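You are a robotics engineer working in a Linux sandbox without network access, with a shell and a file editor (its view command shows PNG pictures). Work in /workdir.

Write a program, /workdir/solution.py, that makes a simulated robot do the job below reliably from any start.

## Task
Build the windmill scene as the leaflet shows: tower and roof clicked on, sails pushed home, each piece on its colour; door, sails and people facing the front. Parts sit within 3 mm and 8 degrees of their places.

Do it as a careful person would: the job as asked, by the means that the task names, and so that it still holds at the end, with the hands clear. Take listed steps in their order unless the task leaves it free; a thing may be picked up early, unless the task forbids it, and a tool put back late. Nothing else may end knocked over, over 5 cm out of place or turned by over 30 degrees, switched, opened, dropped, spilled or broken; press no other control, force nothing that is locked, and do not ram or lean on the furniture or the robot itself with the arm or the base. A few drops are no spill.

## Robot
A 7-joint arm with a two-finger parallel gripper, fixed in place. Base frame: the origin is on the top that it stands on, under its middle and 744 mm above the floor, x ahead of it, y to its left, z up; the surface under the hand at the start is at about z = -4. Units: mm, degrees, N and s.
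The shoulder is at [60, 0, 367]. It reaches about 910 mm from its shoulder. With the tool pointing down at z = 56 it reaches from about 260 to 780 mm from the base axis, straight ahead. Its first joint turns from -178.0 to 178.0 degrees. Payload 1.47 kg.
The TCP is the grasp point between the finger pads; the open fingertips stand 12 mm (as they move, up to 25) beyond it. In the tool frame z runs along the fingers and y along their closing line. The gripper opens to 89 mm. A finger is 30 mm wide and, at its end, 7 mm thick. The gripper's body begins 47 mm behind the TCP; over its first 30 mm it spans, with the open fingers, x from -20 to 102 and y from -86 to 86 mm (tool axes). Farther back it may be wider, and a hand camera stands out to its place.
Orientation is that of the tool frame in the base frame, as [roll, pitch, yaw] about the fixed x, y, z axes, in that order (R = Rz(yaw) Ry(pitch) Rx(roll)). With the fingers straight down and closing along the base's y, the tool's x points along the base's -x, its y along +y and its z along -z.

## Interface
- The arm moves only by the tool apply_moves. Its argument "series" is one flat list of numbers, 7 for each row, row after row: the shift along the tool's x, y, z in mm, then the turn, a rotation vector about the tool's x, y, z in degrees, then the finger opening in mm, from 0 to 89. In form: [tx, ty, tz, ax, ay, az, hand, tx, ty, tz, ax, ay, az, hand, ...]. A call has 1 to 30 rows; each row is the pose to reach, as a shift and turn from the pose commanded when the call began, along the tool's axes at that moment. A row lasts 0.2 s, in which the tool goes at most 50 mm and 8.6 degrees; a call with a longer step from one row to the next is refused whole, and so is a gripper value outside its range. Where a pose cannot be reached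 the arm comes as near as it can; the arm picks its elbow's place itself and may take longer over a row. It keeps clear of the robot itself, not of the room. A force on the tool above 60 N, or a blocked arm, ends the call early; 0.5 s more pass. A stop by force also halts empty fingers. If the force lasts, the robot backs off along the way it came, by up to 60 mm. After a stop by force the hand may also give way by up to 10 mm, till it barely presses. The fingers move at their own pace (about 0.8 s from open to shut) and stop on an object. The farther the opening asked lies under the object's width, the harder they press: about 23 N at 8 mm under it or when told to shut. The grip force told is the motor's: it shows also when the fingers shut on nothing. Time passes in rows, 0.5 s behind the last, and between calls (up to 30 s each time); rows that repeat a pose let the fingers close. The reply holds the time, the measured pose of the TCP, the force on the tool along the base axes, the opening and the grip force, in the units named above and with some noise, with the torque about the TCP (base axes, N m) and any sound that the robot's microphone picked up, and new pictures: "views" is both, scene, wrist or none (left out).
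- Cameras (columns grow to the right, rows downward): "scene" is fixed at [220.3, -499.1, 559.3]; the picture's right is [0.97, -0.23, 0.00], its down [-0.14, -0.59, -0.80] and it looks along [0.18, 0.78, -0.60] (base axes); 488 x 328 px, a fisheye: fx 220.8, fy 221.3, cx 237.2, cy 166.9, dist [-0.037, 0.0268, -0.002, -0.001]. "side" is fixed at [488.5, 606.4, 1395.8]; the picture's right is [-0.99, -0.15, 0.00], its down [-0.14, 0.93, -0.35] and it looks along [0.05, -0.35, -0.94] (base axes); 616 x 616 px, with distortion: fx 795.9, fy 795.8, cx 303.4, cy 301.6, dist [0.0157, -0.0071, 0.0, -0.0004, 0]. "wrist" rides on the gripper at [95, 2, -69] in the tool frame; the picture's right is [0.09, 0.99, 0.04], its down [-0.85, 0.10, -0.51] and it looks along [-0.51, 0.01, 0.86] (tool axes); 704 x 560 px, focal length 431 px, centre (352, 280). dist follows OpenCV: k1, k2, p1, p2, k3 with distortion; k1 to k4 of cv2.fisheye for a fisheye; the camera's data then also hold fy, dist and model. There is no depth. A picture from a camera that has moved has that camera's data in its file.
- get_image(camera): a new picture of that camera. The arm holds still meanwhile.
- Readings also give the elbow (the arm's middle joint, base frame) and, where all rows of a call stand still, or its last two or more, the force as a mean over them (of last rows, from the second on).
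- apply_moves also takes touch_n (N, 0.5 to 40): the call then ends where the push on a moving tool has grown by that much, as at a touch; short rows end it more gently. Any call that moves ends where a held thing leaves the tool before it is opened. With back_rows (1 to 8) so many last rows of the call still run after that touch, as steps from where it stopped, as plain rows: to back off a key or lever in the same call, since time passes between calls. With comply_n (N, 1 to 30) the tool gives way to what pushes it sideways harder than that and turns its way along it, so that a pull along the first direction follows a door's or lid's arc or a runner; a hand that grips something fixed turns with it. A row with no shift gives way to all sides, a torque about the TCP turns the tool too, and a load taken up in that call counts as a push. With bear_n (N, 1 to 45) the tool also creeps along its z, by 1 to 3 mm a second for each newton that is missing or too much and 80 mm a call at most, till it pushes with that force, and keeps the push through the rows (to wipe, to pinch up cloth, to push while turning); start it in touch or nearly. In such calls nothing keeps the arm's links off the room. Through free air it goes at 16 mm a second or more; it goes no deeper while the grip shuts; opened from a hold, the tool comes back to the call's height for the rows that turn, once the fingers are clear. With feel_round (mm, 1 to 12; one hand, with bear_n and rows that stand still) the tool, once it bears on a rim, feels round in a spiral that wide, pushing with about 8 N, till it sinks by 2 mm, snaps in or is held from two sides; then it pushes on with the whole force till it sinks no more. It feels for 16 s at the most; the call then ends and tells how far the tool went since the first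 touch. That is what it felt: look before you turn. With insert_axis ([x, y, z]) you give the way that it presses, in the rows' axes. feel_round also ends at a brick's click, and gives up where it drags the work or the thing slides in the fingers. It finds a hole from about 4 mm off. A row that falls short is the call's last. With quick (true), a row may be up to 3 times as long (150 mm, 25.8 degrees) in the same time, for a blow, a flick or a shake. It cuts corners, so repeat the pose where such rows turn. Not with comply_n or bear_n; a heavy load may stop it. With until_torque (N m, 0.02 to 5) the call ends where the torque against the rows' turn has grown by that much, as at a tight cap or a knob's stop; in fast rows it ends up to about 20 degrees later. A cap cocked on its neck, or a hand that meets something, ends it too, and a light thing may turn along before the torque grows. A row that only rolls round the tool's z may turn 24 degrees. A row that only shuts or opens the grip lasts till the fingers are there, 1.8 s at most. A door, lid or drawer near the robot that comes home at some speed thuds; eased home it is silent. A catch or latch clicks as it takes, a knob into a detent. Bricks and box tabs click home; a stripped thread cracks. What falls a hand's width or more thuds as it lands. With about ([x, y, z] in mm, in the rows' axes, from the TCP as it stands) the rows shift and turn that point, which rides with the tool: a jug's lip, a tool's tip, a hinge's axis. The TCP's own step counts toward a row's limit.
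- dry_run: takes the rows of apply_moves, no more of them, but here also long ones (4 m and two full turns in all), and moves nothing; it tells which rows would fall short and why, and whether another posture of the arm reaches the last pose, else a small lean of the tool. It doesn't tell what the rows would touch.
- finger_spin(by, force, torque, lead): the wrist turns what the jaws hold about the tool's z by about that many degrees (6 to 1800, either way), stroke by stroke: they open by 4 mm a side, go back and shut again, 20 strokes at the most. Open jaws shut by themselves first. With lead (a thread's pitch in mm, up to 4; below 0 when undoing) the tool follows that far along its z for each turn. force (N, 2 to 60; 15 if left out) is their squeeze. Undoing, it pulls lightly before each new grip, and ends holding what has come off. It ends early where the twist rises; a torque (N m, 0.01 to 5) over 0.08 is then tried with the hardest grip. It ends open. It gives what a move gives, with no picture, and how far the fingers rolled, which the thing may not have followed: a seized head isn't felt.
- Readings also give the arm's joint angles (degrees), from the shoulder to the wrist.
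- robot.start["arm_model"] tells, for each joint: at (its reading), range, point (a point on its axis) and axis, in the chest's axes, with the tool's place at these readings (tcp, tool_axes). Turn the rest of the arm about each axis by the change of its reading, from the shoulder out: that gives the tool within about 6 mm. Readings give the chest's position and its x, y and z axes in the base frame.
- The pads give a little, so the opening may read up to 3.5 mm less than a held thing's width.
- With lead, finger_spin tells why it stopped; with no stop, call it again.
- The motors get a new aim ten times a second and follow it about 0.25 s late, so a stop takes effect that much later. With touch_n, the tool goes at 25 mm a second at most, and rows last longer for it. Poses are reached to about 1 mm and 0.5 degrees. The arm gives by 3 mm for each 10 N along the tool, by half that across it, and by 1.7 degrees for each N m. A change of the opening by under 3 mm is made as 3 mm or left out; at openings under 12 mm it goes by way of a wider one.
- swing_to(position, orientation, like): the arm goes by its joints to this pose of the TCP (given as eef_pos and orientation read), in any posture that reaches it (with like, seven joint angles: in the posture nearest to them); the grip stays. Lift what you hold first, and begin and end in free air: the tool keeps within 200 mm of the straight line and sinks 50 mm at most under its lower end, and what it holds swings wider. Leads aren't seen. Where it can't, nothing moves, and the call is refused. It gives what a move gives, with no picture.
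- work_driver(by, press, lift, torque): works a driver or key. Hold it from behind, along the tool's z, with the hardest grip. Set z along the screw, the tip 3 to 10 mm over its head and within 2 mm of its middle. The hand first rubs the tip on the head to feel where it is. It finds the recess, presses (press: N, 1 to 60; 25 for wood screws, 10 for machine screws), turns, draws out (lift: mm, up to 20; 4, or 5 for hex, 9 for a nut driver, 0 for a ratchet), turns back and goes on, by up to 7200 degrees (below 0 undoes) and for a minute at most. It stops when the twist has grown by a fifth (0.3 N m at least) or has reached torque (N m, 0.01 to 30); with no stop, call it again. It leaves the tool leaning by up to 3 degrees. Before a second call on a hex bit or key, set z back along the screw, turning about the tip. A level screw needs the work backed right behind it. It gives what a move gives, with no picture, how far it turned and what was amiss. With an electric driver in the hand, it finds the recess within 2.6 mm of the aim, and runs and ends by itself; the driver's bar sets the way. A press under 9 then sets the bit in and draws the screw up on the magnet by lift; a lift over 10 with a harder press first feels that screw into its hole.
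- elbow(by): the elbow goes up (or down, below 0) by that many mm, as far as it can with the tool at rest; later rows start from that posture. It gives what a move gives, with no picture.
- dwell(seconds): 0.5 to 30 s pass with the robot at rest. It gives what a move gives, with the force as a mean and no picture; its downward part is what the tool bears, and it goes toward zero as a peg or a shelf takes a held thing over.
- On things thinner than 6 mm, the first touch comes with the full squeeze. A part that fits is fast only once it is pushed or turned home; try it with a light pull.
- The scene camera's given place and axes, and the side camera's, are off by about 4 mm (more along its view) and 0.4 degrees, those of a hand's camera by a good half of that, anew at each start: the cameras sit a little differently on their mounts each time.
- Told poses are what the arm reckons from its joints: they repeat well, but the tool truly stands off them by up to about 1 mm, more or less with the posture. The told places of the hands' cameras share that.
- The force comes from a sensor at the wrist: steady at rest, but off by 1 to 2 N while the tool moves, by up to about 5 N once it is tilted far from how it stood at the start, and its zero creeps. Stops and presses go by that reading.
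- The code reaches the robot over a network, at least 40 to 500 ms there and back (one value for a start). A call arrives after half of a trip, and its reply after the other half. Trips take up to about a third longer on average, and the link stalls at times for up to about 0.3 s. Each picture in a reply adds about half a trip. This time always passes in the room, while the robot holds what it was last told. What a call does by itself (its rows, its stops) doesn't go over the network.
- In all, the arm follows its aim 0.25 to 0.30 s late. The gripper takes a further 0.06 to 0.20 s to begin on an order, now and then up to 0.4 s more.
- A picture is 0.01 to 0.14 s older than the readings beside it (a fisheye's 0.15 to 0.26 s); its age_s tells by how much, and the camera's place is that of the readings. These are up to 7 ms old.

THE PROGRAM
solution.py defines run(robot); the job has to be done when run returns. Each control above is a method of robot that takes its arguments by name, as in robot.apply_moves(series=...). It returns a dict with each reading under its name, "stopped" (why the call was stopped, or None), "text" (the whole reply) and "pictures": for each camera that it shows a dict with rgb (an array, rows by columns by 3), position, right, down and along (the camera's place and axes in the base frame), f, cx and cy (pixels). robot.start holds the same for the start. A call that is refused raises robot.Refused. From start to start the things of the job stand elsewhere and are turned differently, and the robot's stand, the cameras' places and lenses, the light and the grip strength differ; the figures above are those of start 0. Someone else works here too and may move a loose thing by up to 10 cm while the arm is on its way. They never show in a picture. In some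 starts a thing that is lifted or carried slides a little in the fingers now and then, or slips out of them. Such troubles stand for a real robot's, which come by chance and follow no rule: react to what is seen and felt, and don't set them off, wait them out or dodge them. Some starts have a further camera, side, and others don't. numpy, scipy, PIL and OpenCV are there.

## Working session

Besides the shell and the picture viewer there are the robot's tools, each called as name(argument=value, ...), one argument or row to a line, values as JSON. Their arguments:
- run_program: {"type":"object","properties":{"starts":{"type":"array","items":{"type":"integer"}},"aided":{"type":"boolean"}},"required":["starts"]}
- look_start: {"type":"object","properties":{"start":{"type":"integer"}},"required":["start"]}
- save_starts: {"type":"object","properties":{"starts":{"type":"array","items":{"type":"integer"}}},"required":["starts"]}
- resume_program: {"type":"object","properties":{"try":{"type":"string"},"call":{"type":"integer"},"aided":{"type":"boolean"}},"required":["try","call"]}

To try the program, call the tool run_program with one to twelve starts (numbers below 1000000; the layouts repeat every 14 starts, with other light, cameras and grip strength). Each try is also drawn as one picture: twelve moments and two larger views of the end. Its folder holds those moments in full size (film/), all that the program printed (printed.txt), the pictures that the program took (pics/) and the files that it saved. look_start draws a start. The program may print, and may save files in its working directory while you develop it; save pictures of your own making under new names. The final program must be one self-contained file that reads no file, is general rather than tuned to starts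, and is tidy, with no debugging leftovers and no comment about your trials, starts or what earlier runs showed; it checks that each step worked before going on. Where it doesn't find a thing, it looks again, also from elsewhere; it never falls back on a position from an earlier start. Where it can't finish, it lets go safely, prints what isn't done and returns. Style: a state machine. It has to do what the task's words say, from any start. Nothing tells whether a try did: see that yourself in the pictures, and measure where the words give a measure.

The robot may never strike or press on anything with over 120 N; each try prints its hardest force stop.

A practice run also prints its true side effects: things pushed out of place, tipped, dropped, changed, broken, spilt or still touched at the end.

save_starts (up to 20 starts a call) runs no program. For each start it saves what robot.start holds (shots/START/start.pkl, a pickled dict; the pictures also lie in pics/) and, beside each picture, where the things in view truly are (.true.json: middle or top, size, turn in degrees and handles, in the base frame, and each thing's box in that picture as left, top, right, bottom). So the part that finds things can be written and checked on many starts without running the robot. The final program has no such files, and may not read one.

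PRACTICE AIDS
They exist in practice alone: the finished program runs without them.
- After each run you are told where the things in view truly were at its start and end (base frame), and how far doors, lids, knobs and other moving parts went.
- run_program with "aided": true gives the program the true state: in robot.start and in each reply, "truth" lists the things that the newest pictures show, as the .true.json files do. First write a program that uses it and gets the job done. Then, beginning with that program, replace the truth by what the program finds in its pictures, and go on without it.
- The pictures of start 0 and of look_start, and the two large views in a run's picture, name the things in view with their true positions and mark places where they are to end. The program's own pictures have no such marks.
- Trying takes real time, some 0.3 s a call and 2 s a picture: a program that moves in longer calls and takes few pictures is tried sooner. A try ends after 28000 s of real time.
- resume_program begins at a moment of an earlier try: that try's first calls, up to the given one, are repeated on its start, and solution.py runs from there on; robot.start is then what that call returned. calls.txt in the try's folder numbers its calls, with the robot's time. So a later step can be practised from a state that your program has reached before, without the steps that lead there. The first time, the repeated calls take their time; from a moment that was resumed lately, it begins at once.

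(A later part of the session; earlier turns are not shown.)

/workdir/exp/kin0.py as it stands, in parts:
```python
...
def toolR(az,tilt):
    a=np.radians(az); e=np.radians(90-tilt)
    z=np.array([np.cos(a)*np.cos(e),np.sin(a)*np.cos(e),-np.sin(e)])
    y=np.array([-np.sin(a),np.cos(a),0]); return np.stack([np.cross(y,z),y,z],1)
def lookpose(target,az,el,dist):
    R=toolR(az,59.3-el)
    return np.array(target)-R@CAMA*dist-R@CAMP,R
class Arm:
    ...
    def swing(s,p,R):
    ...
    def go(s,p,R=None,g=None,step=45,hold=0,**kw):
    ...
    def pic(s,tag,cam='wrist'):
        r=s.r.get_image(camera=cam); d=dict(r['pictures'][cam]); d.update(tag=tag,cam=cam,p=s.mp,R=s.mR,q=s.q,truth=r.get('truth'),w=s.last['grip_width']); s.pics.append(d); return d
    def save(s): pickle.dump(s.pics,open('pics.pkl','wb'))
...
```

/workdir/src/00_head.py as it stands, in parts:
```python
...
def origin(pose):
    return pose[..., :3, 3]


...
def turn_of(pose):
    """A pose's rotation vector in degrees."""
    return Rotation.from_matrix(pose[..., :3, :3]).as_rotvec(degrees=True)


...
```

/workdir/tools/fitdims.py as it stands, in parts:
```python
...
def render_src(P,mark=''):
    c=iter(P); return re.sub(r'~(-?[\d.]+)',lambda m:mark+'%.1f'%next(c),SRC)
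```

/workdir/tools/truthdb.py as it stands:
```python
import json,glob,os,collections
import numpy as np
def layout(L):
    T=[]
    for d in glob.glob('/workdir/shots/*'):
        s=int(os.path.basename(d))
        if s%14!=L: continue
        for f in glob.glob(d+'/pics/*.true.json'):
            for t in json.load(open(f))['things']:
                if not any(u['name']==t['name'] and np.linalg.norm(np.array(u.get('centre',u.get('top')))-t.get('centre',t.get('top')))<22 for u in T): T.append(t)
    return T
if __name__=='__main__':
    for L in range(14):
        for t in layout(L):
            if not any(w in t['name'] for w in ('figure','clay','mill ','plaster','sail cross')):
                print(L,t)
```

```bash
cd /workdir && python tools/lst.py 9 2 && cat tools/lst.py tools/mont.py tools/crops.py tmp/f1.py && ls shots/9 shots/9/pics runs/007_start9 runs/007_start9/film && python -c "
import pickle
s=pickle.load(open('shots/9/start.pkl','rb'))
for k,v in s.items():
    if k!='pictures': print(k,v)
print({k:{a:b for a,b in v.items() if a!='rgb'} for k,v in s['pictures'].items()})
"
```

```text
== start 9 [448.7, -113.2, 296.3] ['scene', 'wrist', 'side']
  blue water carrier figure      [320, 214, 28] [27, 31, 73] yaw 130 tilt 0 [-8, 65] 
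  brown shepherd figure          [478, -103, 28] [27, 31, 73] yaw -54 tilt 0 [-8, 65] 
  clay cypress                   [364, -151, 48] [27, 27, 114] yaw -115 tilt 0 [-8, 105] 
  clay cypress                   [434, -291, 48] [27, 27, 114] yaw -123 tilt 0 [-8, 105] 
  clay sack                      [336, 138, 15] [27, 27, 47] yaw 158 tilt 0 [-8, 38] 
  clay well                      [210, 119, 7] [27, 27, 30] yaw 48 tilt 0 [-8, 22] 
  leaflet                        [714, 3, 115] [391, 180, 247] yaw -130 tilt 0 [-8, 239] 
  mill roof                      [589, 353, 27] [61, 61, 70] yaw -34 tilt 0 [-8, 62] 
  mill tower                     [453, 429, 20] [59, 59, 127] yaw 175 tilt 91 [-11, 51] 
  plaster hill                   [486, 142, 4] [347, 166, 24] yaw -129 tilt 0 [-8, 16] 
  purple lavender seller figure  [293, -44, 28] [27, 31, 73] yaw -81 tilt 0 [-8, 65] 
  red drummer figure             [299, 276, 28] [27, 31, 73] yaw -119 tilt 0 [-8, 65] 
  sail cross                     [708, 319, 36] [149, 149, 73] yaw -131 tilt 0 [0, 73] 
  white miller figure            [418, 329, 28] [27, 31, 73] yaw 94 tilt 0 [-8, 65] 
== start 2 [452.8, 96.4, 333.6] ['scene', 'wrist', 'side']
  blue water carrier figure      [48, -292, 27] [25, 29, 68] yaw 103 tilt 0 [-6, 61] 
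  brown shepherd figure          [122, -336, 27] [25, 29, 68] yaw 43 tilt 0 [-6, 61] 
  clay cypress                   [105, -252, 46] [25, 25, 105] yaw -139 tilt 0 [-6, 99] 
  clay cypress                   [180, -331, 46] [25, 25, 105] yaw 178 tilt 0 [-6, 99] 
  clay sack                      [394, -107, 15] [25, 25, 43] yaw 28 tilt 0 [-6, 37] 
  clay well                      [127, -407, 8] [25, 25, 28] yaw -1 tilt 0 [-6, 22] 
  mill roof                      [724, -66, 26] [56, 56, 65] yaw -118 tilt 0 [-6, 58] 
  mill tower                     [732, -254, 20] [54, 54, 117] yaw 83 tilt 91 [-9, 48] 
  plaster hill                   [549, -268, 5] [321, 154, 23] yaw 93 tilt 0 [-6, 16] 
  purple lavender seller figure  [358, -320, 27] [25, 29, 68] yaw 98 tilt 0 [-6, 61] 
  red drummer figure             [-12, -493, 27] [25, 29, 68] yaw 27 tilt 0 [-6, 61] 
  sail cross                     [732, -418, 35] [138, 138, 68] yaw -107 tilt 1 [0, 70] 
  white miller figure            [-4, -348, 27] [25, 29, 68] yaw 78 tilt 0 [-6, 61] 
import json,sys,pickle
for s in map(int,sys.argv[1:]):
    T={}
    for c in ['scene','wrist','side']:
        try: d=json.load(open(f'shots/{s}/pics/000_{c}.true.json'))
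        except: continue
        for t in d['things']:
            T[(t['name'],tuple(t['centre']))]=t
    d=pickle.load(open(f'shots/{s}/start.pkl','rb'))
    print('== start',s,d['eef_pos'],list(d['pictures']))
    for k in sorted(T):
        t=T[k]
        print('  %-30s'%t['name'],[int(x) for x in t['centre']],[int(x) for x in t['size']],'yaw',int(t['yaw']),'tilt',t['tilt'],[int(x) for x in t['foot_top_z']], {a:b for a,b in t.items() if a not in('name','centre','size','yaw','tilt','foot_top_z','box')} or '')
import sys,cv2,numpy as np
# usage: mont.py out cols scale files...
out,cols,sc=sys.argv[1],int(sys.argv[2]),float(sys.argv[3])
ims=[]
for f in sys.argv[4:]:
    im=cv2.imread(f); im=cv2.resize(im,None,fx=sc,fy=sc,interpolation=cv2.INTER_AREA if sc<1 else cv2.INTER_CUBIC)
    cv2.putText(im,f.split('/')[-1][:-4],(4,16),0,.5,(0,255,255),1); ims.append(im)
h=max(i.shape[0] for i in ims); w=max(i.shape[1] for i in ims)
ims=[cv2.copyMakeBorder(i,0,h-i.shape[0],0,w-i.shape[1],0) for i in ims]
while len(ims)%cols: ims.append(ims[0]*0)
cv2.imwrite(out,np.vstack([np.hstack(ims[i:i+cols]) for i in range(0,len(ims),cols)]))
import sys,pickle,cv2,numpy as np
# crops.py pkl out tag half scale cols
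P=pickle.load(open(sys.argv[1],'rb')); tags=sys.argv[3].split(','); h=int(sys.argv[4]); sc=float(sys.argv[5]); cols=int(sys.argv[6])
ims=[]
for i,p in enumerate(P):
    if p['tag'] in tags:
        im=p['rgb'][::-1,::-1,::-1]; H,W=im.shape[:2]
        im=im[max(0,H//2-h):H//2+h,max(0,W//2-h):W//2+h]
        im=(255*(im/255.)**0.7).astype(np.uint8)
        im=cv2.resize(im,None,fx=sc,fy=sc,interpolation=cv2.INTER_CUBIC); cv2.putText(im,f'{i} {p["tag"]}',(4,16),0,.5,(0,255,255),1); ims.append(im)
while len(ims)%cols: ims.append(ims[0]*0)
cv2.imwrite(sys.argv[2],np.vstack([np.hstack(ims[i:i+cols]) for i in range(0,len(ims),cols)]))
exec(open('/workdir/tools/fitdims.py').read())
np.set_printoptions(suppress=True,precision=2,linewidth=200)
A=pickle.load(open('/workdir/runs/005_start9/pics.pkl','rb'))+pickle.load(open('/workdir/runs/006_start9/pics.pkl','rb'))
def V(tag):
    out=[]
    for p in A:
        if p['tag']==tag:
            v=View(p); T=shift(p['p']); T[:3,:3]=p['R']
            for sg in(-1,1):
                pts=np.array([[x,sg*y,z] for x in(-19,19) for y,z in[(41,15),(56,15),(41,-50),(90,-55)]])
                cv2.fillConvexPoly(v.free,cv2.convexHull(v.pixels(carry(T,pts)).astype(np.int32)),0)
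            out.append(v)
    return out
I=np.eye(6); flat=I[[0,1,2,5]]

def foot(x,y,yaw): a=np.radians(yaw); return shift([x-np.sin(a)*1.9,y+np.cos(a)*1.9,-8])@turn(Z,yaw)
def O(kind,pose,views,basis): return dict(kind=kind,pose=pose,views=views,basis=basis,start=9)
lie=I[[0,1,5]]
objs=[O('hill',shift([486,142,-8.3])@turn(Z,-129),V('hill')+V('roof')[1:3]+V('sail')[:1]+V('white')[2:5]+V('blue')[2:4]+V('purple')[:2],flat)]
fixes={9:np.eye(4)}; scales={9:1.735}
P,SH=bundle(objs,fixes,scales,P0.copy(),[(8,0),(4,0),(3,1),(2,1),(2,1)])
print(origin(fixes[9]),turn_of(fixes[9]),scales,origin(objs[0]['pose']),turn_of(objs[0]['pose']))
tz=objs[0]['pose'][2,3]
objs+=[O('miller',foot(418,329,94),V('white'),lie),O('water carrier',foot(320,214,130),V('blue'),lie),O('drummer',foot(299,276,-119),V('red'),lie),
 O('lavender seller',foot(293,-44,-81),V('purple'),lie),O('shepherd',foot(478,-103,-54),V('cypress')[1:]+V('hill'),lie),O('sack',shift([336,138,-8]),V('sack')+V('blue')[2:4],I[:2]),
 O('well',shift([210,119,-8]),V('well')+V('blue')[:2],I[:2]),O('cypress',shift([364,-151,-8]),V('cypress')+V('purple')[-2:],I[:2]),
 O('roof',shift([589,353,-8])@turn(Z,-34),V('roof')+V('tower')[2:3]+V('white')[4:5],lie)]
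for o in objs: o['pose'][2,3]=tz
objs+=[O('sails',shift([708,319,0])@turn(Z,-131),V('sail')+V('roof')[1:2],flat),
 O('tower',shift([453,429,20])@turn(Z,175)@turn(Y,91.2)@turn(Z,175)@shift([0,0,-63.3]),V('tower')+V('white')[5:8],I)]
P,SH=bundle(objs,fixes,scales,P,[(8,0),(5,0),(5,1),(4,1),(3,1),(2,1),(2,1)])
print(origin(fixes[9]),turn_of(fixes[9]),scales)
for o in objs: print(o['kind'],origin(o['pose']),turn_of(o['pose']))
s=scales[9]
cv2.imwrite('/workdir/tmp/a.png',tile([overlay(o['views'][i],SH[o['kind']],o['pose']@np.diag([s,s,s,1]),size=380) for o,ii in zip(objs[1:],[(1,),(0,6),(1,6),(0,),(0,),(0,),(0,),(2,),(0,),(0,1),(1,2)]) for i in ii],5))
t=render_src(P); print(t)
pickle.dump((P,fixes,scales,objs),open('/workdir/tmp/cal9.pkl','wb'))
print(np.array(list(VO.values())).std(0)); print(np.array(list(VO.values()))[::3].T)
runs/007_start9:
calls.txt
film
film.png
log.txt
pics
pics.pkl
printed.txt
solution.py

runs/007_start9/film:
00_0s.png
01_12s.png
02_24s.png
03_43s.png
04_54s.png
05_65s.png
06_77s.png
07_88s.png
08_98s.png
09_117s.png
10_144s.png
11_153s.png

shots/9:
pics
start.pkl

shots/9/pics:
000_scene.json
000_scene.png
000_scene.true.json
000_side.json
000_side.png
000_side.true.json
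000_wrist.json
000_wrist.png
000_wrist.true.json
stopped None
text time_s: 0.0
eef_pos: [448.7, -113.2, 296.3]
orientation: [179.9, 0.0, -179.9]
contact_force: [0.0, 0.0, 0.0]
moment: [0.0, 0.0, 0.0]
grip_width: 88.8
gripper_force: 0.0
joint angles: [-104.9, -53.5, 71.3, 129.0, 50.7, 80.0, 123.3]
elbow: [165.8, 205.1, 555.1]
chest position: [-0.1, -0.1, 367.0]
chest axes: [[1.0, 0.0002, 0.0], [-0.0002, 1.0, 0.0], [0.0, 0.0, 1.0]]
time_s 0.0
eef_pos [448.7, -113.2, 296.3]
orientation [179.9, 0.0, -179.9]
contact_force [0.0, 0.0, 0.0]
moment [0.0, 0.0, 0.0]
grip_width 88.8
gripper_force 0.0
joint angles [-104.9, -53.5, 71.3, 129.0, 50.7, 80.0, 123.3]
elbow [165.8, 205.1, 555.1]
chest position [-0.1, -0.1, 367.0]
chest axes [[1.0, 0.0002, 0.0], [-0.0002, 1.0, 0.0], [0.0, 0.0, 1.0]]
arm_model {'at': [-104.95, -53.53, 71.33, 129.01, 50.75, 80.01, 123.33], 'range': [[-175.0, 175.0], [-116.0, 118.0], [-175.0, 175.0], [-3.0, 181.0], [-175.0, 175.0], [-95.0, 178.0], [-175.0, 175.0]], 'point': [[60.0, 0.0, 0.0], [60.0, 0.0, 0.0], [120.8, 227.6, 174.2], [166.3, 205.2, 187.7], [406.8, -50.4, 176.4], [406.8, -50.4, 176.4], [448.7, -113.7, 79.4]], 'axis': [[0.0, 0.0, 1.0], [0.9662, -0.258, 0.0], [0.2074, 0.7769, 0.5944], [0.4546, 0.4615, -0.7618], [0.5425, -0.8218, -0.1741], [0.8347, 0.5507, 0.0011], [0.0005, 0.0012, -1.0]], 'slides': [False, False, False, False, False, False, False], 'tcp': [448.8, -113.6, -70.4], 'tool_axes': [[-1.0, -0.0016, -0.0005], [-0.0016, 1.0, 0.0012], [0.0005, 0.0012, -1.0]]}
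{'scene': {'position': array([  50.2, -498.8,  557.4]), 'right': array([ 0.9817, -0.1902,  0.    ]), 'down': array([-5.0e-04, -2.6e-03, -1.0e+00]), 'along': array([ 0.1902,  0.9817, -0.0027]), 'f': 234.5, 'cx': 253.9, 'cy': 159.6, 'fy': 235.1, 'dist': array([-0.0338,  0.0357,  0.0025, -0.0013]), 'model': 'fisheye', 'age_s': 0.231}, 'wrist': {'position': array([ 359.5, -119.7,  366.3]), 'right': array([-0.0506,  0.9925, -0.1112]), 'down': array([0.8421, 0.1022, 0.5295]), 'along': array([ 0.5369, -0.0668, -0.841 ]), 'f': 393.9, 'cx': 352.0, 'cy': 280.0, 'age_s': 0.034}, 'side': {'position': array([ 394.3,  580.7, 1052.1]), 'right': array([-0.9999,  0.0166,  0.    ]), 'down': array([ 0.0151,  0.9118, -0.4103]), 'along': array([-0.0068, -0.4103, -0.9119]), 'f': 587.6, 'cx': 319.7, 'cy': 306.1, 'fy': 588.7, 'dist': array([-0.0197, -0.0088, -0.0013,  0.0001,  0.    ]), 'model': 'radial', 'age_s': 0.053}}
```

View /workdir/start0/pics/000_side.png

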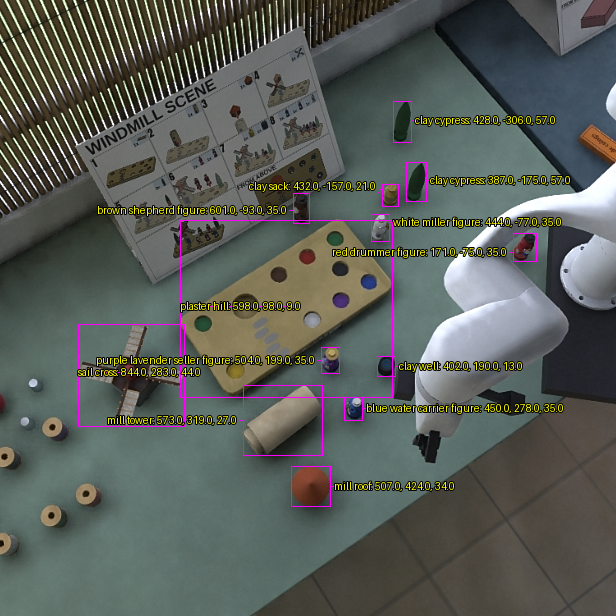

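View /workdir/tmp/sides0.png

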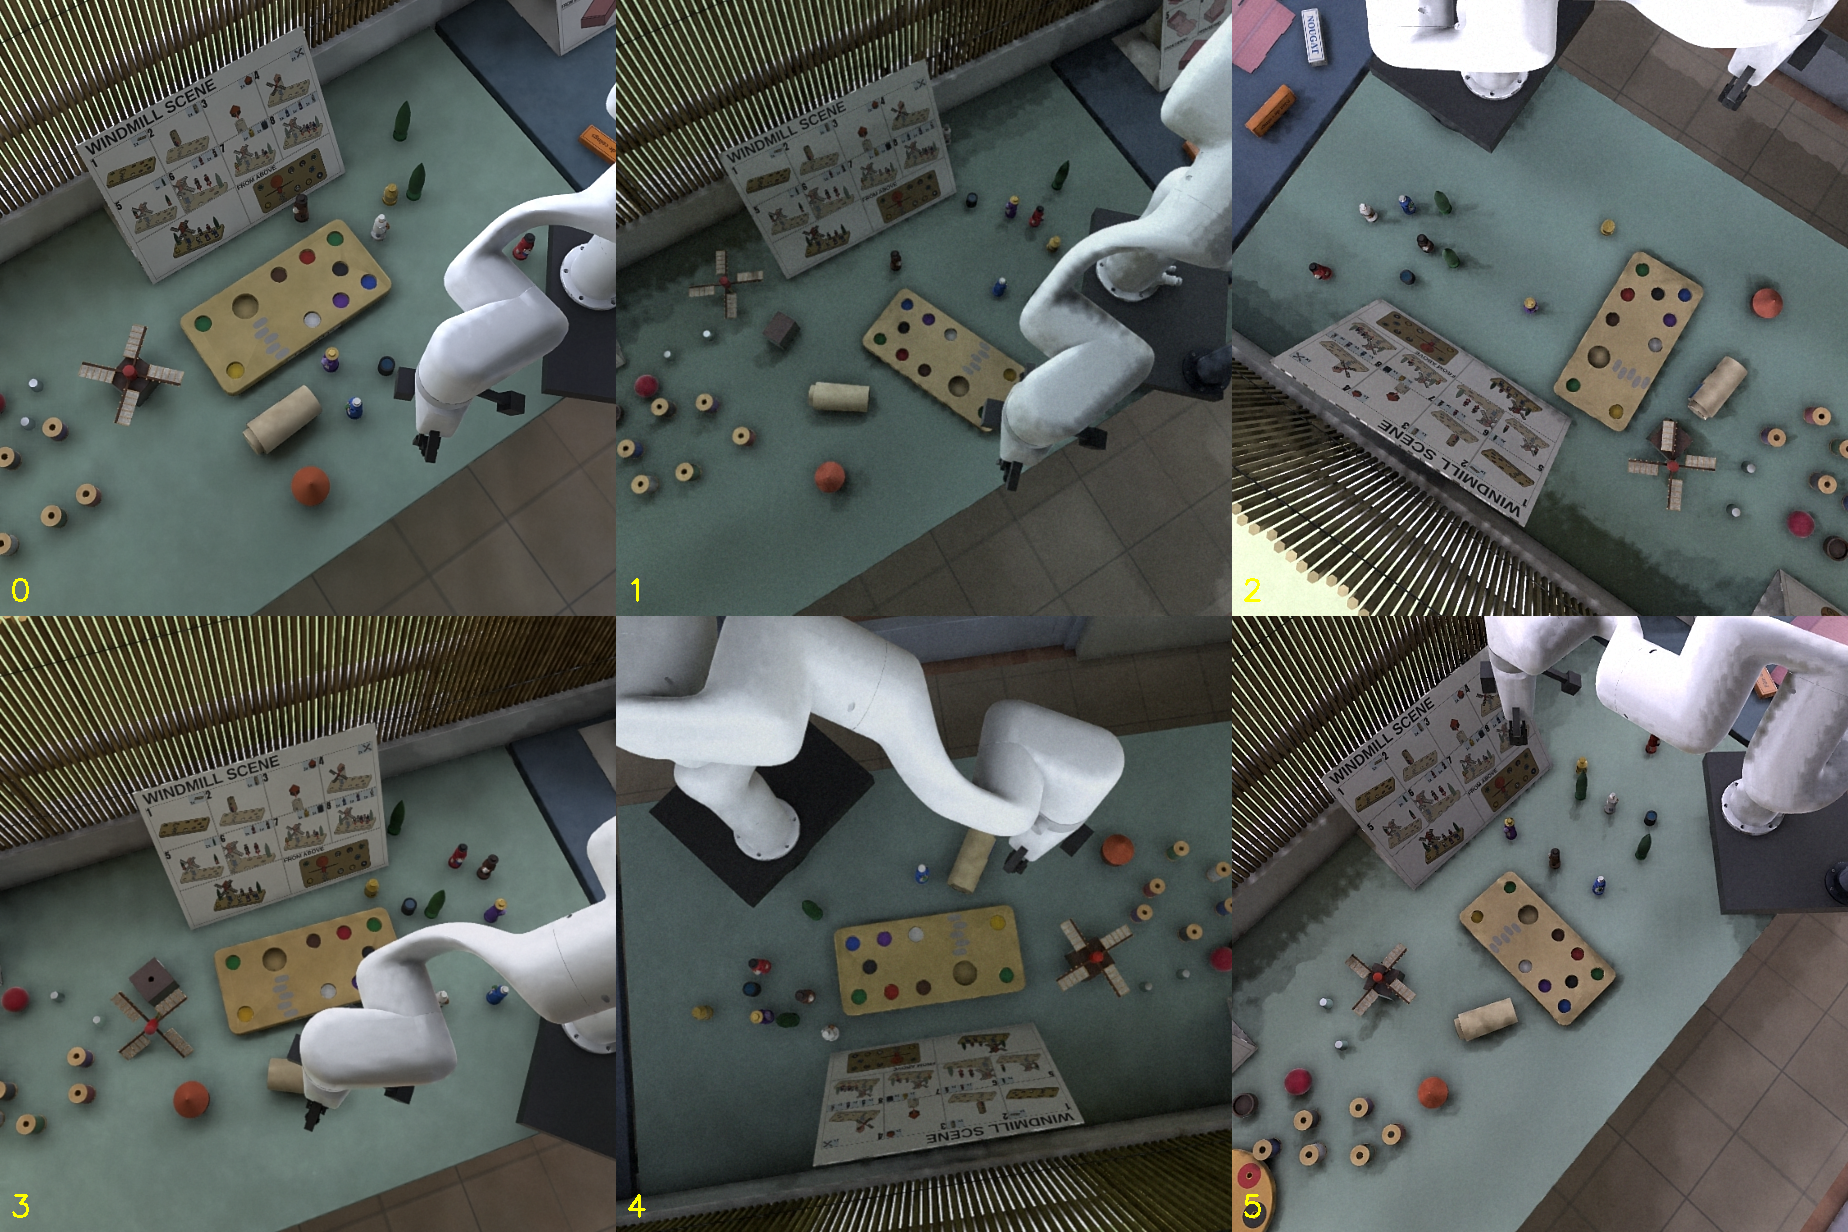

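View /workdir/tmp/sides1.png

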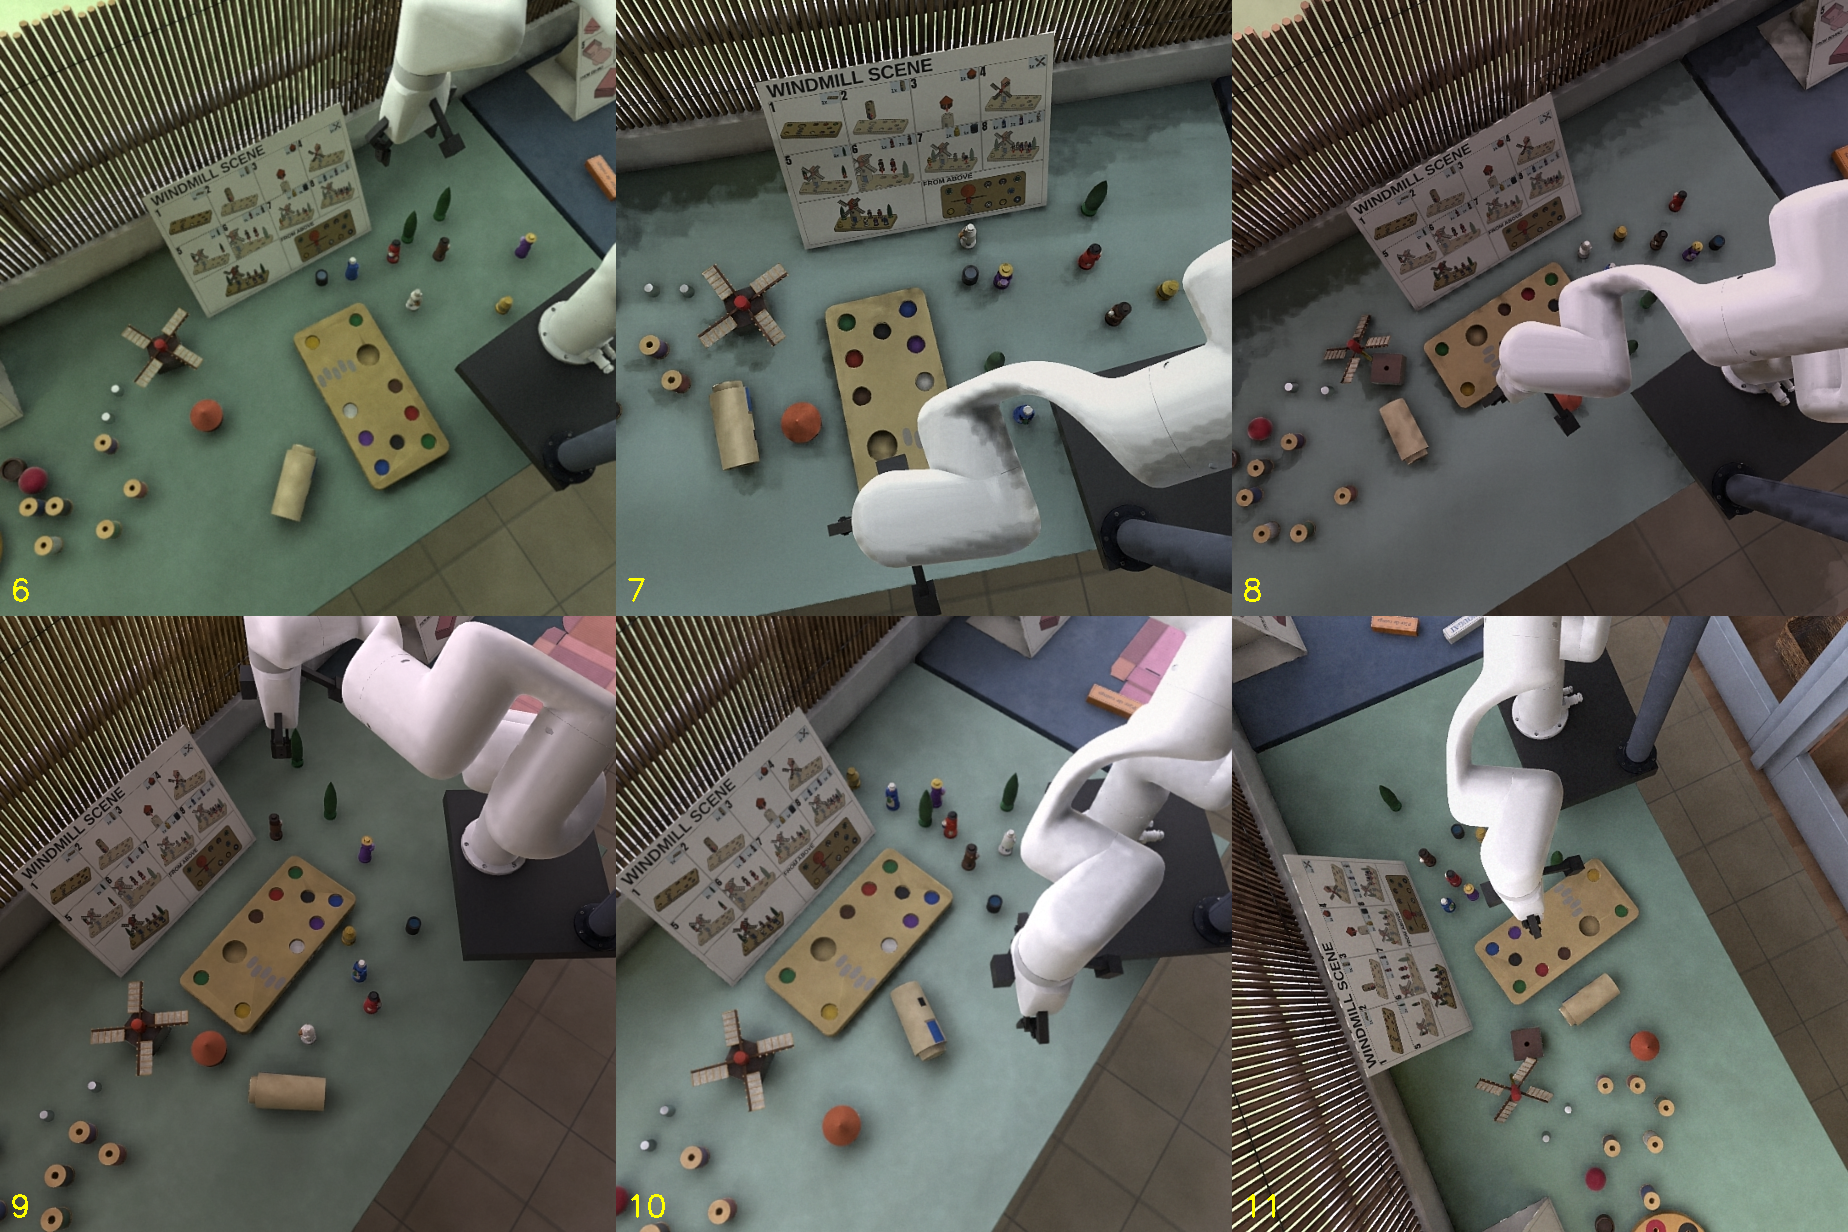

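View /workdir/tmp/sides2.png

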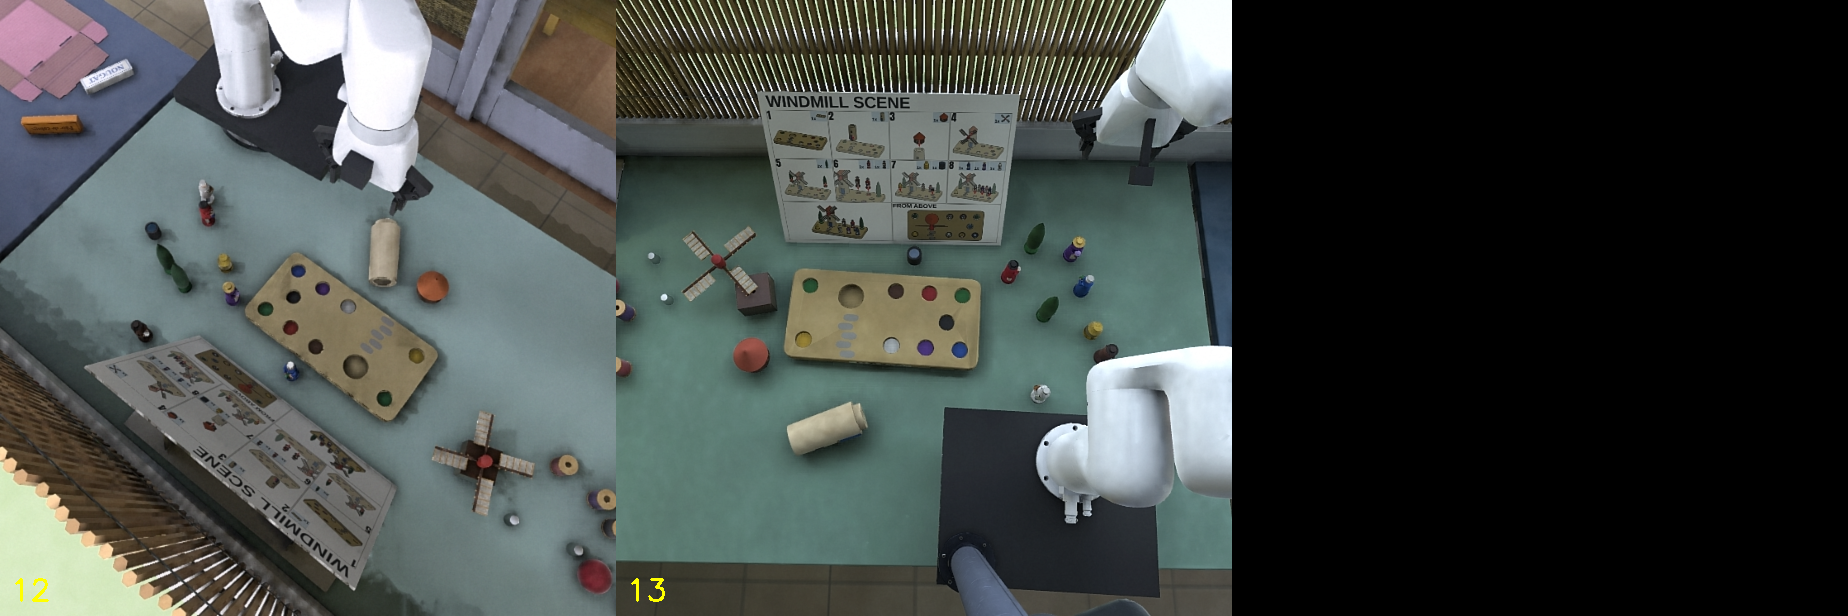

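```bash
cd /workdir && python - <<'E'
import sys; sys.path.insert(0,'tools')
from truthdb import *
for L in range(14):
    T=layout(L)
    def g(n):
        t=[t for t in T if n in t['name']]
        return [(list(map(int,x.get('centre',x.get('top')))),int(x.get('yaw',0)),int(x.get('tilt',0))) for x in t][:1]
    print(L,'hill',g('hill'),'tower',g('tower'),'roof',g('roof'),'sail',g('sail cross'),'leaf',g('leaflet'))
E
```

```text
0 hill [([598, 98, 9], -137, 0)] tower [([573, 320, 27], -135, 91)] roof [([507, 424, 34], 27, 0)] sail [([844, 283, 44], 41, 0)] leaf [([759, -130, 136], -138, 0)]
1 hill [([381, 226, 6], -23, 0)] tower [([567, 352, 21], -171, 91)] roof [([544, 502, 27], -94, 0)] sail [([855, 177, 28], -26, 0)] leaf [([655, -91, 131], -137, 0)]
2 hill [([549, -268, 5], 93, 0)] tower [([732, -254, 20], 83, 91)] roof [([724, -66, 26], -118, 0)] sail [([732, -418, 35], -107, 1)] leaf [([328, -562, 132], -178, 0)]
3 hill [([564, 73, 4], -143, 0)] tower [([500, 270, 21], 16, 91)] roof [([677, 380, 28], 82, 0)] sail [([802, 279, 24], 104, 36)] leaf [([724, -136, 129], -139, 0)]
4 hill [([454, 29, 3], -130, 0)] tower [([382, 241, 21], -71, 91)] roof [([593, 456, 28], -139, 0)] sail [([694, 244, 38], -152, 0)] leaf [([635, -142, 120], -129, 0)]
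5 hill [([502, 255, 6], 133, 0)] tower [([602, 404, 21], -162, 91)] roof [([699, 537, 27], -90, 0)] sail [([805, 324, 36], -85, 0)] leaf [([676, -93, 130], -136, 0)]
6 hill [([210, 363, 9], 173, 0)] tower [([150, 581, 25], 130, 91)] roof [([350, 649, 32], -45, 0)] sail [([511, 649, 42], 157, 0)] leaf [([613, 328, 127], -94, 0)]
7 hill [([187, 452, 6], -2, 0)] tower [([217, 717, 23], 179, 91)] roof [([191, 609, 30], -26, 0)] sail [([404, 659, 40], 68, 0)] leaf []
8 hill [([373, 332, 6], -92, 0)] tower [([330, 614, 21], -7, 91)] roof [([201, 314, 28], 5, 0)] sail [([515, 600, 24], -178, 36)] leaf [([607, 255, 124], -93, 0)]
9 hill [([486, 142, 4], -129, 0)] tower [([453, 429, 20], 175, 91)] roof [([589, 353, 27], -34, 0)] sail [([708, 319, 36], -131, 0)] leaf [([714, 3, 115], -130, 0)]
10 hill [([507, 115, 5], -134, 0)] tower [([472, 300, 21], -152, 91)] roof [([554, 440, 28], -113, 0)] sail [([707, 325, 38], -35, 0)] leaf [([674, -26, 122], -133, 0)]
11 hill [([198, 460, 12], 15, 0)] tower [([192, 632, 28], -166, 91)] roof [([117, 764, 35], 63, 0)] sail [([409, 741, 32], -4, 36)] leaf [([559, 391, 133], -87, 0)]
12 hill [([359, 396, 4], -95, 0)] tower [([179, 386, 19], 27, 91)] roof [([194, 497, 26], -38, 0)] sail [([432, 713, 35], -29, 0)] leaf [([619, 391, 132], -95, 0)]
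13 hill [([310, 337, 6], -91, 0)] tower [([98, 420, 23], 113, 91)] roof [([221, 576, 30], -6, 0)] sail [([392, 656, 32], -179, 0)] leaf [([568, 336, 130], -88, 0)]
```

```bash
cd /workdir && cat > tmp/x.py <<'E'
exec(open('/workdir/tools/fitdims.py').read())
np.set_printoptions(suppress=True,precision=2,linewidth=200)
P,fixes,scales,objs=pickle.load(open('/workdir/tmp/cal9.pkl','rb'))
open('/workdir/exp/kit_dev.py','w').write(render_src(P,'~'))
pickle.dump((fixes,scales,[(o['kind'],o['pose']) for o in objs]),open('/workdir/tmp/cal9s.pkl','wb'))
for o in objs: print(o['kind'],origin(o['pose']),turn_of(o['pose']),o['pose'][:3,2],-o['pose'][:3,1])
print(scales)
E
python tmp/x.py && rm tmp/cal9.pkl; grep -h -B1 -A22 '"mill tower"' shots/9/pics/000_side.true.json | tr -d ' \n' | head -c 1500; echo; head -c 2500 runs/007_start9/log.txt
```

```text
hill [486.26 141.58  -8.13] [  -0.     -0.   -128.84] [0. 0. 1.] [-0.78  0.63 -0.  ]
miller [415.64 329.01  -7.78] [ 0.    0.   94.21] [0. 0. 1.] [ 1.    0.07 -0.  ]
water carrier [318.15 212.83  -7.78] [  0.     0.   130.52] [0. 0. 1.] [ 0.76  0.65 -0.  ]
drummer [299.81 274.56  -7.78] [  -0.    -0.  -119.7] [0. 0. 1.] [-0.87  0.5  -0.  ]
lavender seller [294.51 -43.74  -7.78] [  0.     0.   -81.27] [0. 0. 1.] [-0.99 -0.15 -0.  ]
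shepherd [ 478.87 -101.98   -7.78] [  0.     0.   -53.93] [0. 0. 1.] [-0.81 -0.59 -0.  ]
sack [335.6  138.08  -7.78] [0. 0. 0.] [0. 0. 1.] [-0. -1. -0.]
well [209.9  118.22  -7.78] [0. 0. 0.] [0. 0. 1.] [-0. -1. -0.]
cypress [ 363.8  -151.2    -7.78] [0. 0. 0.] [0. 0. 1.] [-0. -1. -0.]
roof [589.15 352.92  -7.78] [  0.     0.   -33.84] [0. 0. 1.] [-0.56 -0.83 -0.  ]
sails [707.25 318.44  -0.03] [  -0.     -0.   -130.88] [0. 0. 1.] [-0.76  0.65 -0.  ]
tower [515.4  423.04  21.42] [ -3.58 -91.18  -3.75] [-1.    0.08 -0.02] [-0.08 -1.   -0.  ]
{9: np.float64(1.728840582099623)}
{"time_s":0.0,"things":[{"name":"plasterhill","centre":[486.0,142.0,4.0],"size":[347.0,166.0,24.0],"yaw":-129.0,"tilt":0,"foot_top_z":[-8.0,16.0],"box":[180,239,356,419]},{"name":"sailcross","centre":[708.0,319.0,36.0],"size":[149.0,149.0,73.0],"yaw":-131.0,"tilt":0,"foot_top_z":[0.0,73.0],"box":[90,365,188,460]},{"name":"claycypress","centre":[364.0,-151.0,48.0],"size":[27.0,27.0,114.0],"yaw":-115.0,"tilt":0,"foot_top_z":[-8.0,105.0],"box":[324,166,337,204]},{"name":"claycypress","centre":[434.0,-291.0,48.0],"size":[27.0,27.0,114.0],"yaw":-123.0,"tilt":0,"foot_top_z":[-8.0,105.0],"box":[291,112,304,152]},{"name":"brownshepherdfigure","centre":[478.0,-103.0,28.0],"size":[27.0,31.0,73.0],"yaw":-54.0,"tilt":0,"foot_top_z":[-8.0,65.0],"box":[269,197,283,225]},{"name":"reddrummerfigure","centre":[299.0,276.0,28.0],"size":[27.0,31.0,73.0],"yaw":-119.0,"tilt":0,"foot_top_z":[-8.0,65.0],"box":[363,375,382,398]},{"name":"claywell","centre":[210.0,119.0,7.0],"size":[27.0,27.0,30.0],"yaw":48.0,"tilt":0,"foot_top_z":[-8.0,22.0],"box":[405,300,421,319]},{"name":"claysack","centre":[336.0,138.0,15.0],"size":[27.0,27.0,47.0],"yaw":158.0,"tilt":0,"foot_top_z":[-8.0,38.0],"box":[342,310,356,330]},{"name":"whitemillerfigure","centre":[418.0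,329.0,28.0],"size":[27.0,31.0,73.0],"yaw":94.0,"tilt":0,"foot_top_z":[-8.0,65.0],"box":[298,408,316,429]},{"name":"purplelavendersellerfigure","centre":[293.0,-44.0,28.0],"size":[27.0,31.0,73.0],"yaw":-81.0,"tilt":0,"foot_top_z":[-8.0,65.0],"box":[358,220,
swing [-58. -48.  36. 149.  25.  67.  52.] dq [ 1.8  1.1 -1.4  0.1 -1.6 -0.6  1.2] dp [ 0.  -0.4 -0.1] dt 2.2 None [0.3, -0.2, 0.0]
swing [-11. -42.  -0. 169.   0.  53. -20.] dq [ 0.3  0.1  0.   0.  -0.3  0.1  0.6] dp [-0.1  0.3 -0.5] dt 2.4 None [-0.1, -0.2, 0.0]
go [294.6 -43.8 230. ] dp [-0.1  0.2  0.4] dq [ 0. -0. -0. -0.  0.  0. -0.] F [-0.3, 0.1, -0.1] w 45.2 0.1 {'mean force': [-0.19, -0.06, -0.11]}
go [294.6 -43.8 130. ] dp [-0.5  0.5 -0.4] dq [  0.  24.  -0.   6.  -0. -30.   0.] F [-0.1, 0.0, 0.1] w 45.2 0.0 {}
go [294.6 -43.8  92. ] dp [ 0.2  0.3 -0.5] dq [ -0.  14.   0.  -0.  -1. -13.   0.] F [0.0, 0.1, -0.1] w 45.2 0.1 {}
go [294.6 -43.8  50.4] dp [0.2 0.4 0. ] dq [  1.  16.  -2.  -2.  -3. -14.   2.] F [0.0, 0.1, 0.0] w 45.2 0.0 {}
GRIP rel 90 ztip 20
go [294.6 -43.8  50.4] dp [-0.3  0.3 -0.1] dq [ 0.  0. -0.  0.  0. -0.  0.] F [0.0, 0.0, 2.1] w 24.4 27.8 {'mean force': [0.04, 0.17, 0.48]}
go [294.6 -43.8  50.4] dp [-0.3  0.3 -0.1] dq [0. 0. 0. 0. 0. 0. 0.] F [0.2, -0.2, 0.0] w 45.2 0.0 {'mean force': [0.09, -0.06, -0.06]}
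   TRUTH [([293.0, -44.0, 28.0], -81.0, 0)]
go [294.6 -43.8  92. ] dp [-0.3 -0.1 -0.1] dq [  3. -16.  -3.   2.   0.  13.  29.] F [0.0, 0.4, -0.1] w 45.2 0.2 {}
go [294.6 -43.8  50.4] dp [-0.2 -0.2 -0.2] dq [ -3.  16.   5.  -2.   5. -14.  -3.] F [-0.3, 0.0, 0.0] w 45.2 0.1 {}
GRIP rel 60 ztip 20
go [294.6 -43.8  50.4] dp [-0.3 -0.2 -0.2] dq [0. 0. 0. 0. 0. 0. 0.] F [0.0, 0.0, -0.2] w 24.0 28.0 {'mean force': [-0.13, -0.09, 0.42]}
go [294.6 -43.8  50.4] dp [-0.3 -0.2 -0.2] dq [0. 0. 0. 0. 0. 0. 0.] F [0.0, -0.1, -0.1] w 44.8 0.0 {'mean force': [-0.03, -0.11, -0.06]}
   TRUTH [([291.0, -43.0, 28.0], -90.0, 0)]
go [294.6 -43.8  92. ] dp [-0.4 -0.2 -0.3] dq [  4. -16.  -6.   2.  -5.  14.  18.] F [-0.2, 0.0, 0.0] w 44.8 0.0 {}
go [294.6 -43.8  50.4] dp [-0.2 -0.4 -0.2] dq [ -5.  16.   8.  -2.   9. -14.  -6.] F [0.1, 0.1, 0.2] w 44.8 0.1 {}
GRIP rel 45 ztip 20
go [294.6 -43.8  50.4] dp [-0.3 -0.3 -0.1] dq [ 0. -0.  0.  0.  0.  0.  0.] F [-0.1, 0.1, 0.1] w 26.8 27.8 {'mean force': [0.0, -0.01, 0.68]}
go [294.6 -43.8  50.4] dp [-0.4 -0.3 -0.2] dq [0. 0. 0. 0. 0. 0. 0.] F [0.1, -0.2, 0.2] w 44.4 0.0 {'mean force': [0.08, -0.1, 0.21]}
   TRUTH [([292.0, -42.0, 28.0], -92.0, 0)]
go [294.6 -43.8  92. ] dp [-0.4  0.5 -0.3] dq [ 16. -16. -20.   2. -16.  13.  36.] F [-0.1, -0.1, 0.2] w 44.4 0.0 {}
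go [294.6 -43.8  50.4] dp [ 0.3 -0.1  0.1] dq [-16.  16.  26.  -3.  33. -13. -23.] F [0.0, 0.0, 0.4] w 44.4 0.2 {}
GRIP rel 20 ztip 20
go [294.6 -
```

```bash
cd /workdir && cat > exp/e4.py <<'E'
import sys
def tip(w): return 11.5+np.sqrt(55**2-(35.5-(88.8-w)/2)**2)-42
def hd(a): a=np.radians(a); return np.array([np.cos(a),np.sin(a),0])
Zv=np.array([0,0,1.])
def run(robot):
    sys.stdout=open('log.txt','w',buffering=1)
    A=Arm(robot); s=1.729; tz=-8.1
    def truth(*ns):
        d=A.pic('side','side'); t=[t for t in d['truth'] if any(n in t['name'] for n in ns)]
        print('   TRUTH',[(x['name'],x['centre'],x['yaw'],x['tilt'],x['foot_top_z']) for x in t]); return [x for x in t if ns[0] in x['name']][0] if t else None
    def hop(p,R,g=None,h=280):
        if A.p[2]<h-10: A.go([*A.p[:2],h])
        A.swing([p[0],p[1],max(p[2],h)],R)
        if g is not None: A.go(A.p,g=g,hold=3)
        A.go(p)
    t=truth('tower'); c=np.array(t['centre']); yaw=t['yaw']
    R=toolR(yaw+180,45); p=c+hd(yaw)*20+Zv*6
    hop(p-R[:,2]*70,R,80); A.go(p,step=10,touch_n=5); A.go(A.p,g=0,hold=4); A.pic('held')
    A.go(A.p+Zv*200); A.pic('held')
    R2=toolR(yaw+180,-45); q=np.array([400,440,tz+63.3+20])
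    hop(q+Zv*15,R2); A.go(q-Zv*5,step=2,touch_n=3); A.go(A.p,g=80,hold=4); A.go(A.p-R2[:,2]*80); A.pic('stood'); A.go(A.p+Zv*150)
    A.swing(*lookpose([400,440,100],48,60,170)); A.pic('top')
    t=[t for t in A.pics[-1]['truth'] if 'tower' in t['name']][0]; print(t); c=np.array(t['centre'],float); yaw=t['yaw']
    Hc=np.array([486.26,141.58,0]); hy=-128.84; sock=Hc+s*(-36.4*hd(hy)+20.5*hd(hy+90))
    R=toolR(yaw+90,0); p=np.r_[c[:2],tz+73*s-8]
    hop(p+Zv*40,R,80); A.go(p,step=10,touch_n=5); A.go(A.p,g=0,hold=4); A.go(A.p+Zv*80); A.pic('held')
    R=toolR(hy+90,0); p=sock+Zv*(tz+(73+7)*s-8)
    hop(p+Zv*25,R); A.pic('pre'); A.go(p-Zv*5,step=1,touch_n=4); A.pic('touch'); print('left',A.mp-p)
    for f in (5,5,5,5,5,5):
        r=A.go(p-Zv*12,step=0.6,touch_n=f); print('left',A.mp-p,r['text'][-200:] if 'click' in r['text'] else '')
    A.pic('pressed'); A.go(p); A.go(A.p,g=80,hold=4); A.go(A.p+Zv*100); truth('tower','hill')
    R=toolR(-33.84+90,0); p=np.array([589.15,352.92,tz+8*s+21])
    hop(p+Zv*80,R,85); A.go(p,step=10,touch_n=5); A.go(A.p,g=0,hold=4); A.go(A.p+Zv*100); A.pic('held')
    R=toolR(hy+90,0); p=sock+Zv*(tz+(73+7-6+8)*s+21)
    hop(p+Zv*25,R); A.pic('pre'); A.go(p-Zv*5,step=1,touch_n=4); A.pic('touch'); print('left',A.mp-p)
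    for f in (5,5,5,5,5,5):
        r=A.go(p-Zv*12,step=0.6,touch_n=f); print('left',A.mp-p,r['text'][-200:] if 'click' in r['text'] else '')
    A.pic('pressed'); A.go(p); A.go(A.p,g=85,hold=4); A.go(A.p+Zv*100); truth('roof','tower','hill')
    A.swing(*lookpose(sock+Zv*130,hy+90,35,200)); A.pic('mill')
    A.save()
E
cat exp/kin0.py exp/e4.py > solution.py
```

```text
(no output)
```

run_program(
  starts=[9],
  aided=true,
)

```text
start 9: the program crashed; ended at 64 s after 37 calls; force stops 0; side effects: wm tower is still touched; picture: runs/008_start9/film.png
truly, at the start (base frame, mm): plaster hill middle [486.0, 142.0, 4.0], turned -129.0 degrees; sail cross middle [708.0, 319.0, 36.0], turned -131.0 degrees; clay cypress middle [364.0, -151.0, 48.0], turned -115.0 degrees; clay cypress middle [434.0, -291.0, 48.0], turned -123.0 degrees; brown shepherd figure middle [478.0, -103.0, 28.0], turned -54.0 degrees; red drummer figure middle [299.0, 276.0, 28.0], turned -119.0 degrees; clay well middle [210.0, 119.0, 7.0], turned 48.0 degrees; clay sack middle [336.0, 138.0, 15.0], turned 158.0 degrees; white miller figure middle [418.0, 329.0, 28.0], turned 94.0 degrees; purple lavender seller figure middle [293.0, -44.0, 28.0], turned -81.0 degrees; blue water carrier figure middle [320.0, 214.0, 28.0], turned 130.0 degrees; mill tower middle [453.0, 429.0, 20.0], turned 175.0 degrees; mill roof middle [589.0, 353.0, 27.0], turned -34.0 degrees; leaflet middle [714.0, 3.0, 115.0], turned -130.0 degrees
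truly, at the end (base frame, mm): plaster hill middle [486.0, 142.0, 4.0], turned -129.0 degrees; sail cross middle [708.0, 319.0, 36.0], turned -131.0 degrees; clay cypress middle [364.0, -151.0, 48.0], turned -115.0 degrees; clay cypress middle [434.0, -291.0, 48.0], turned -123.0 degrees; brown shepherd figure middle [478.0, -103.0, 28.0], turned -54.0 degrees; red drummer figure middle [299.0, 276.0, 28.0], turned -119.0 degrees; clay well middle [210.0, 119.0, 7.0], turned 48.0 degrees; clay sack middle [336.0, 138.0, 15.0], turned 158.0 degrees; white miller figure middle [418.0, 329.0, 28.0], turned 94.0 degrees; purple lavender seller figure middle [293.0, -44.0, 28.0], turned -81.0 degrees; blue water carrier figure middle [320.0, 214.0, 28.0], turned 130.0 degrees; mill tower middle [553.0, 168.0, 69.0], turned -131.0 degrees; mill roof middle [589.0, 353.0, 27.0], turned -34.0 degrees; leaflet middle [714.0, 3.0, 115.0], turned -130.0 degrees; sail holder middle [708.0, 319.0, 15.0], turned -121.0 degrees; steel thimble middle [792.0, 411.0, 3.0], turned -117.0 degrees
Traceback (most recent call last):
  File "solution.py", line 102, in run
    r=A.go(p-Zv*12,step=0.6,touch_n=f); print('left',A.mp-p,r['text'][-200:] if 'click' in r['text'] else '')
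  File "solution.py", line 64, in go
    s.upd(s.r.apply_moves(series=[float(x) for r in rows for x in r],**kw)); s.p=p; s.R=R; s.g=g
          ~~~~~~~~~~~~~~~^^^^^^^^^^^^^^^^^^^^^^^^^^^^^^^^^^^^^^^^^^^^^^^^^
Refused: series must be a list of 7 to 210 entries
```

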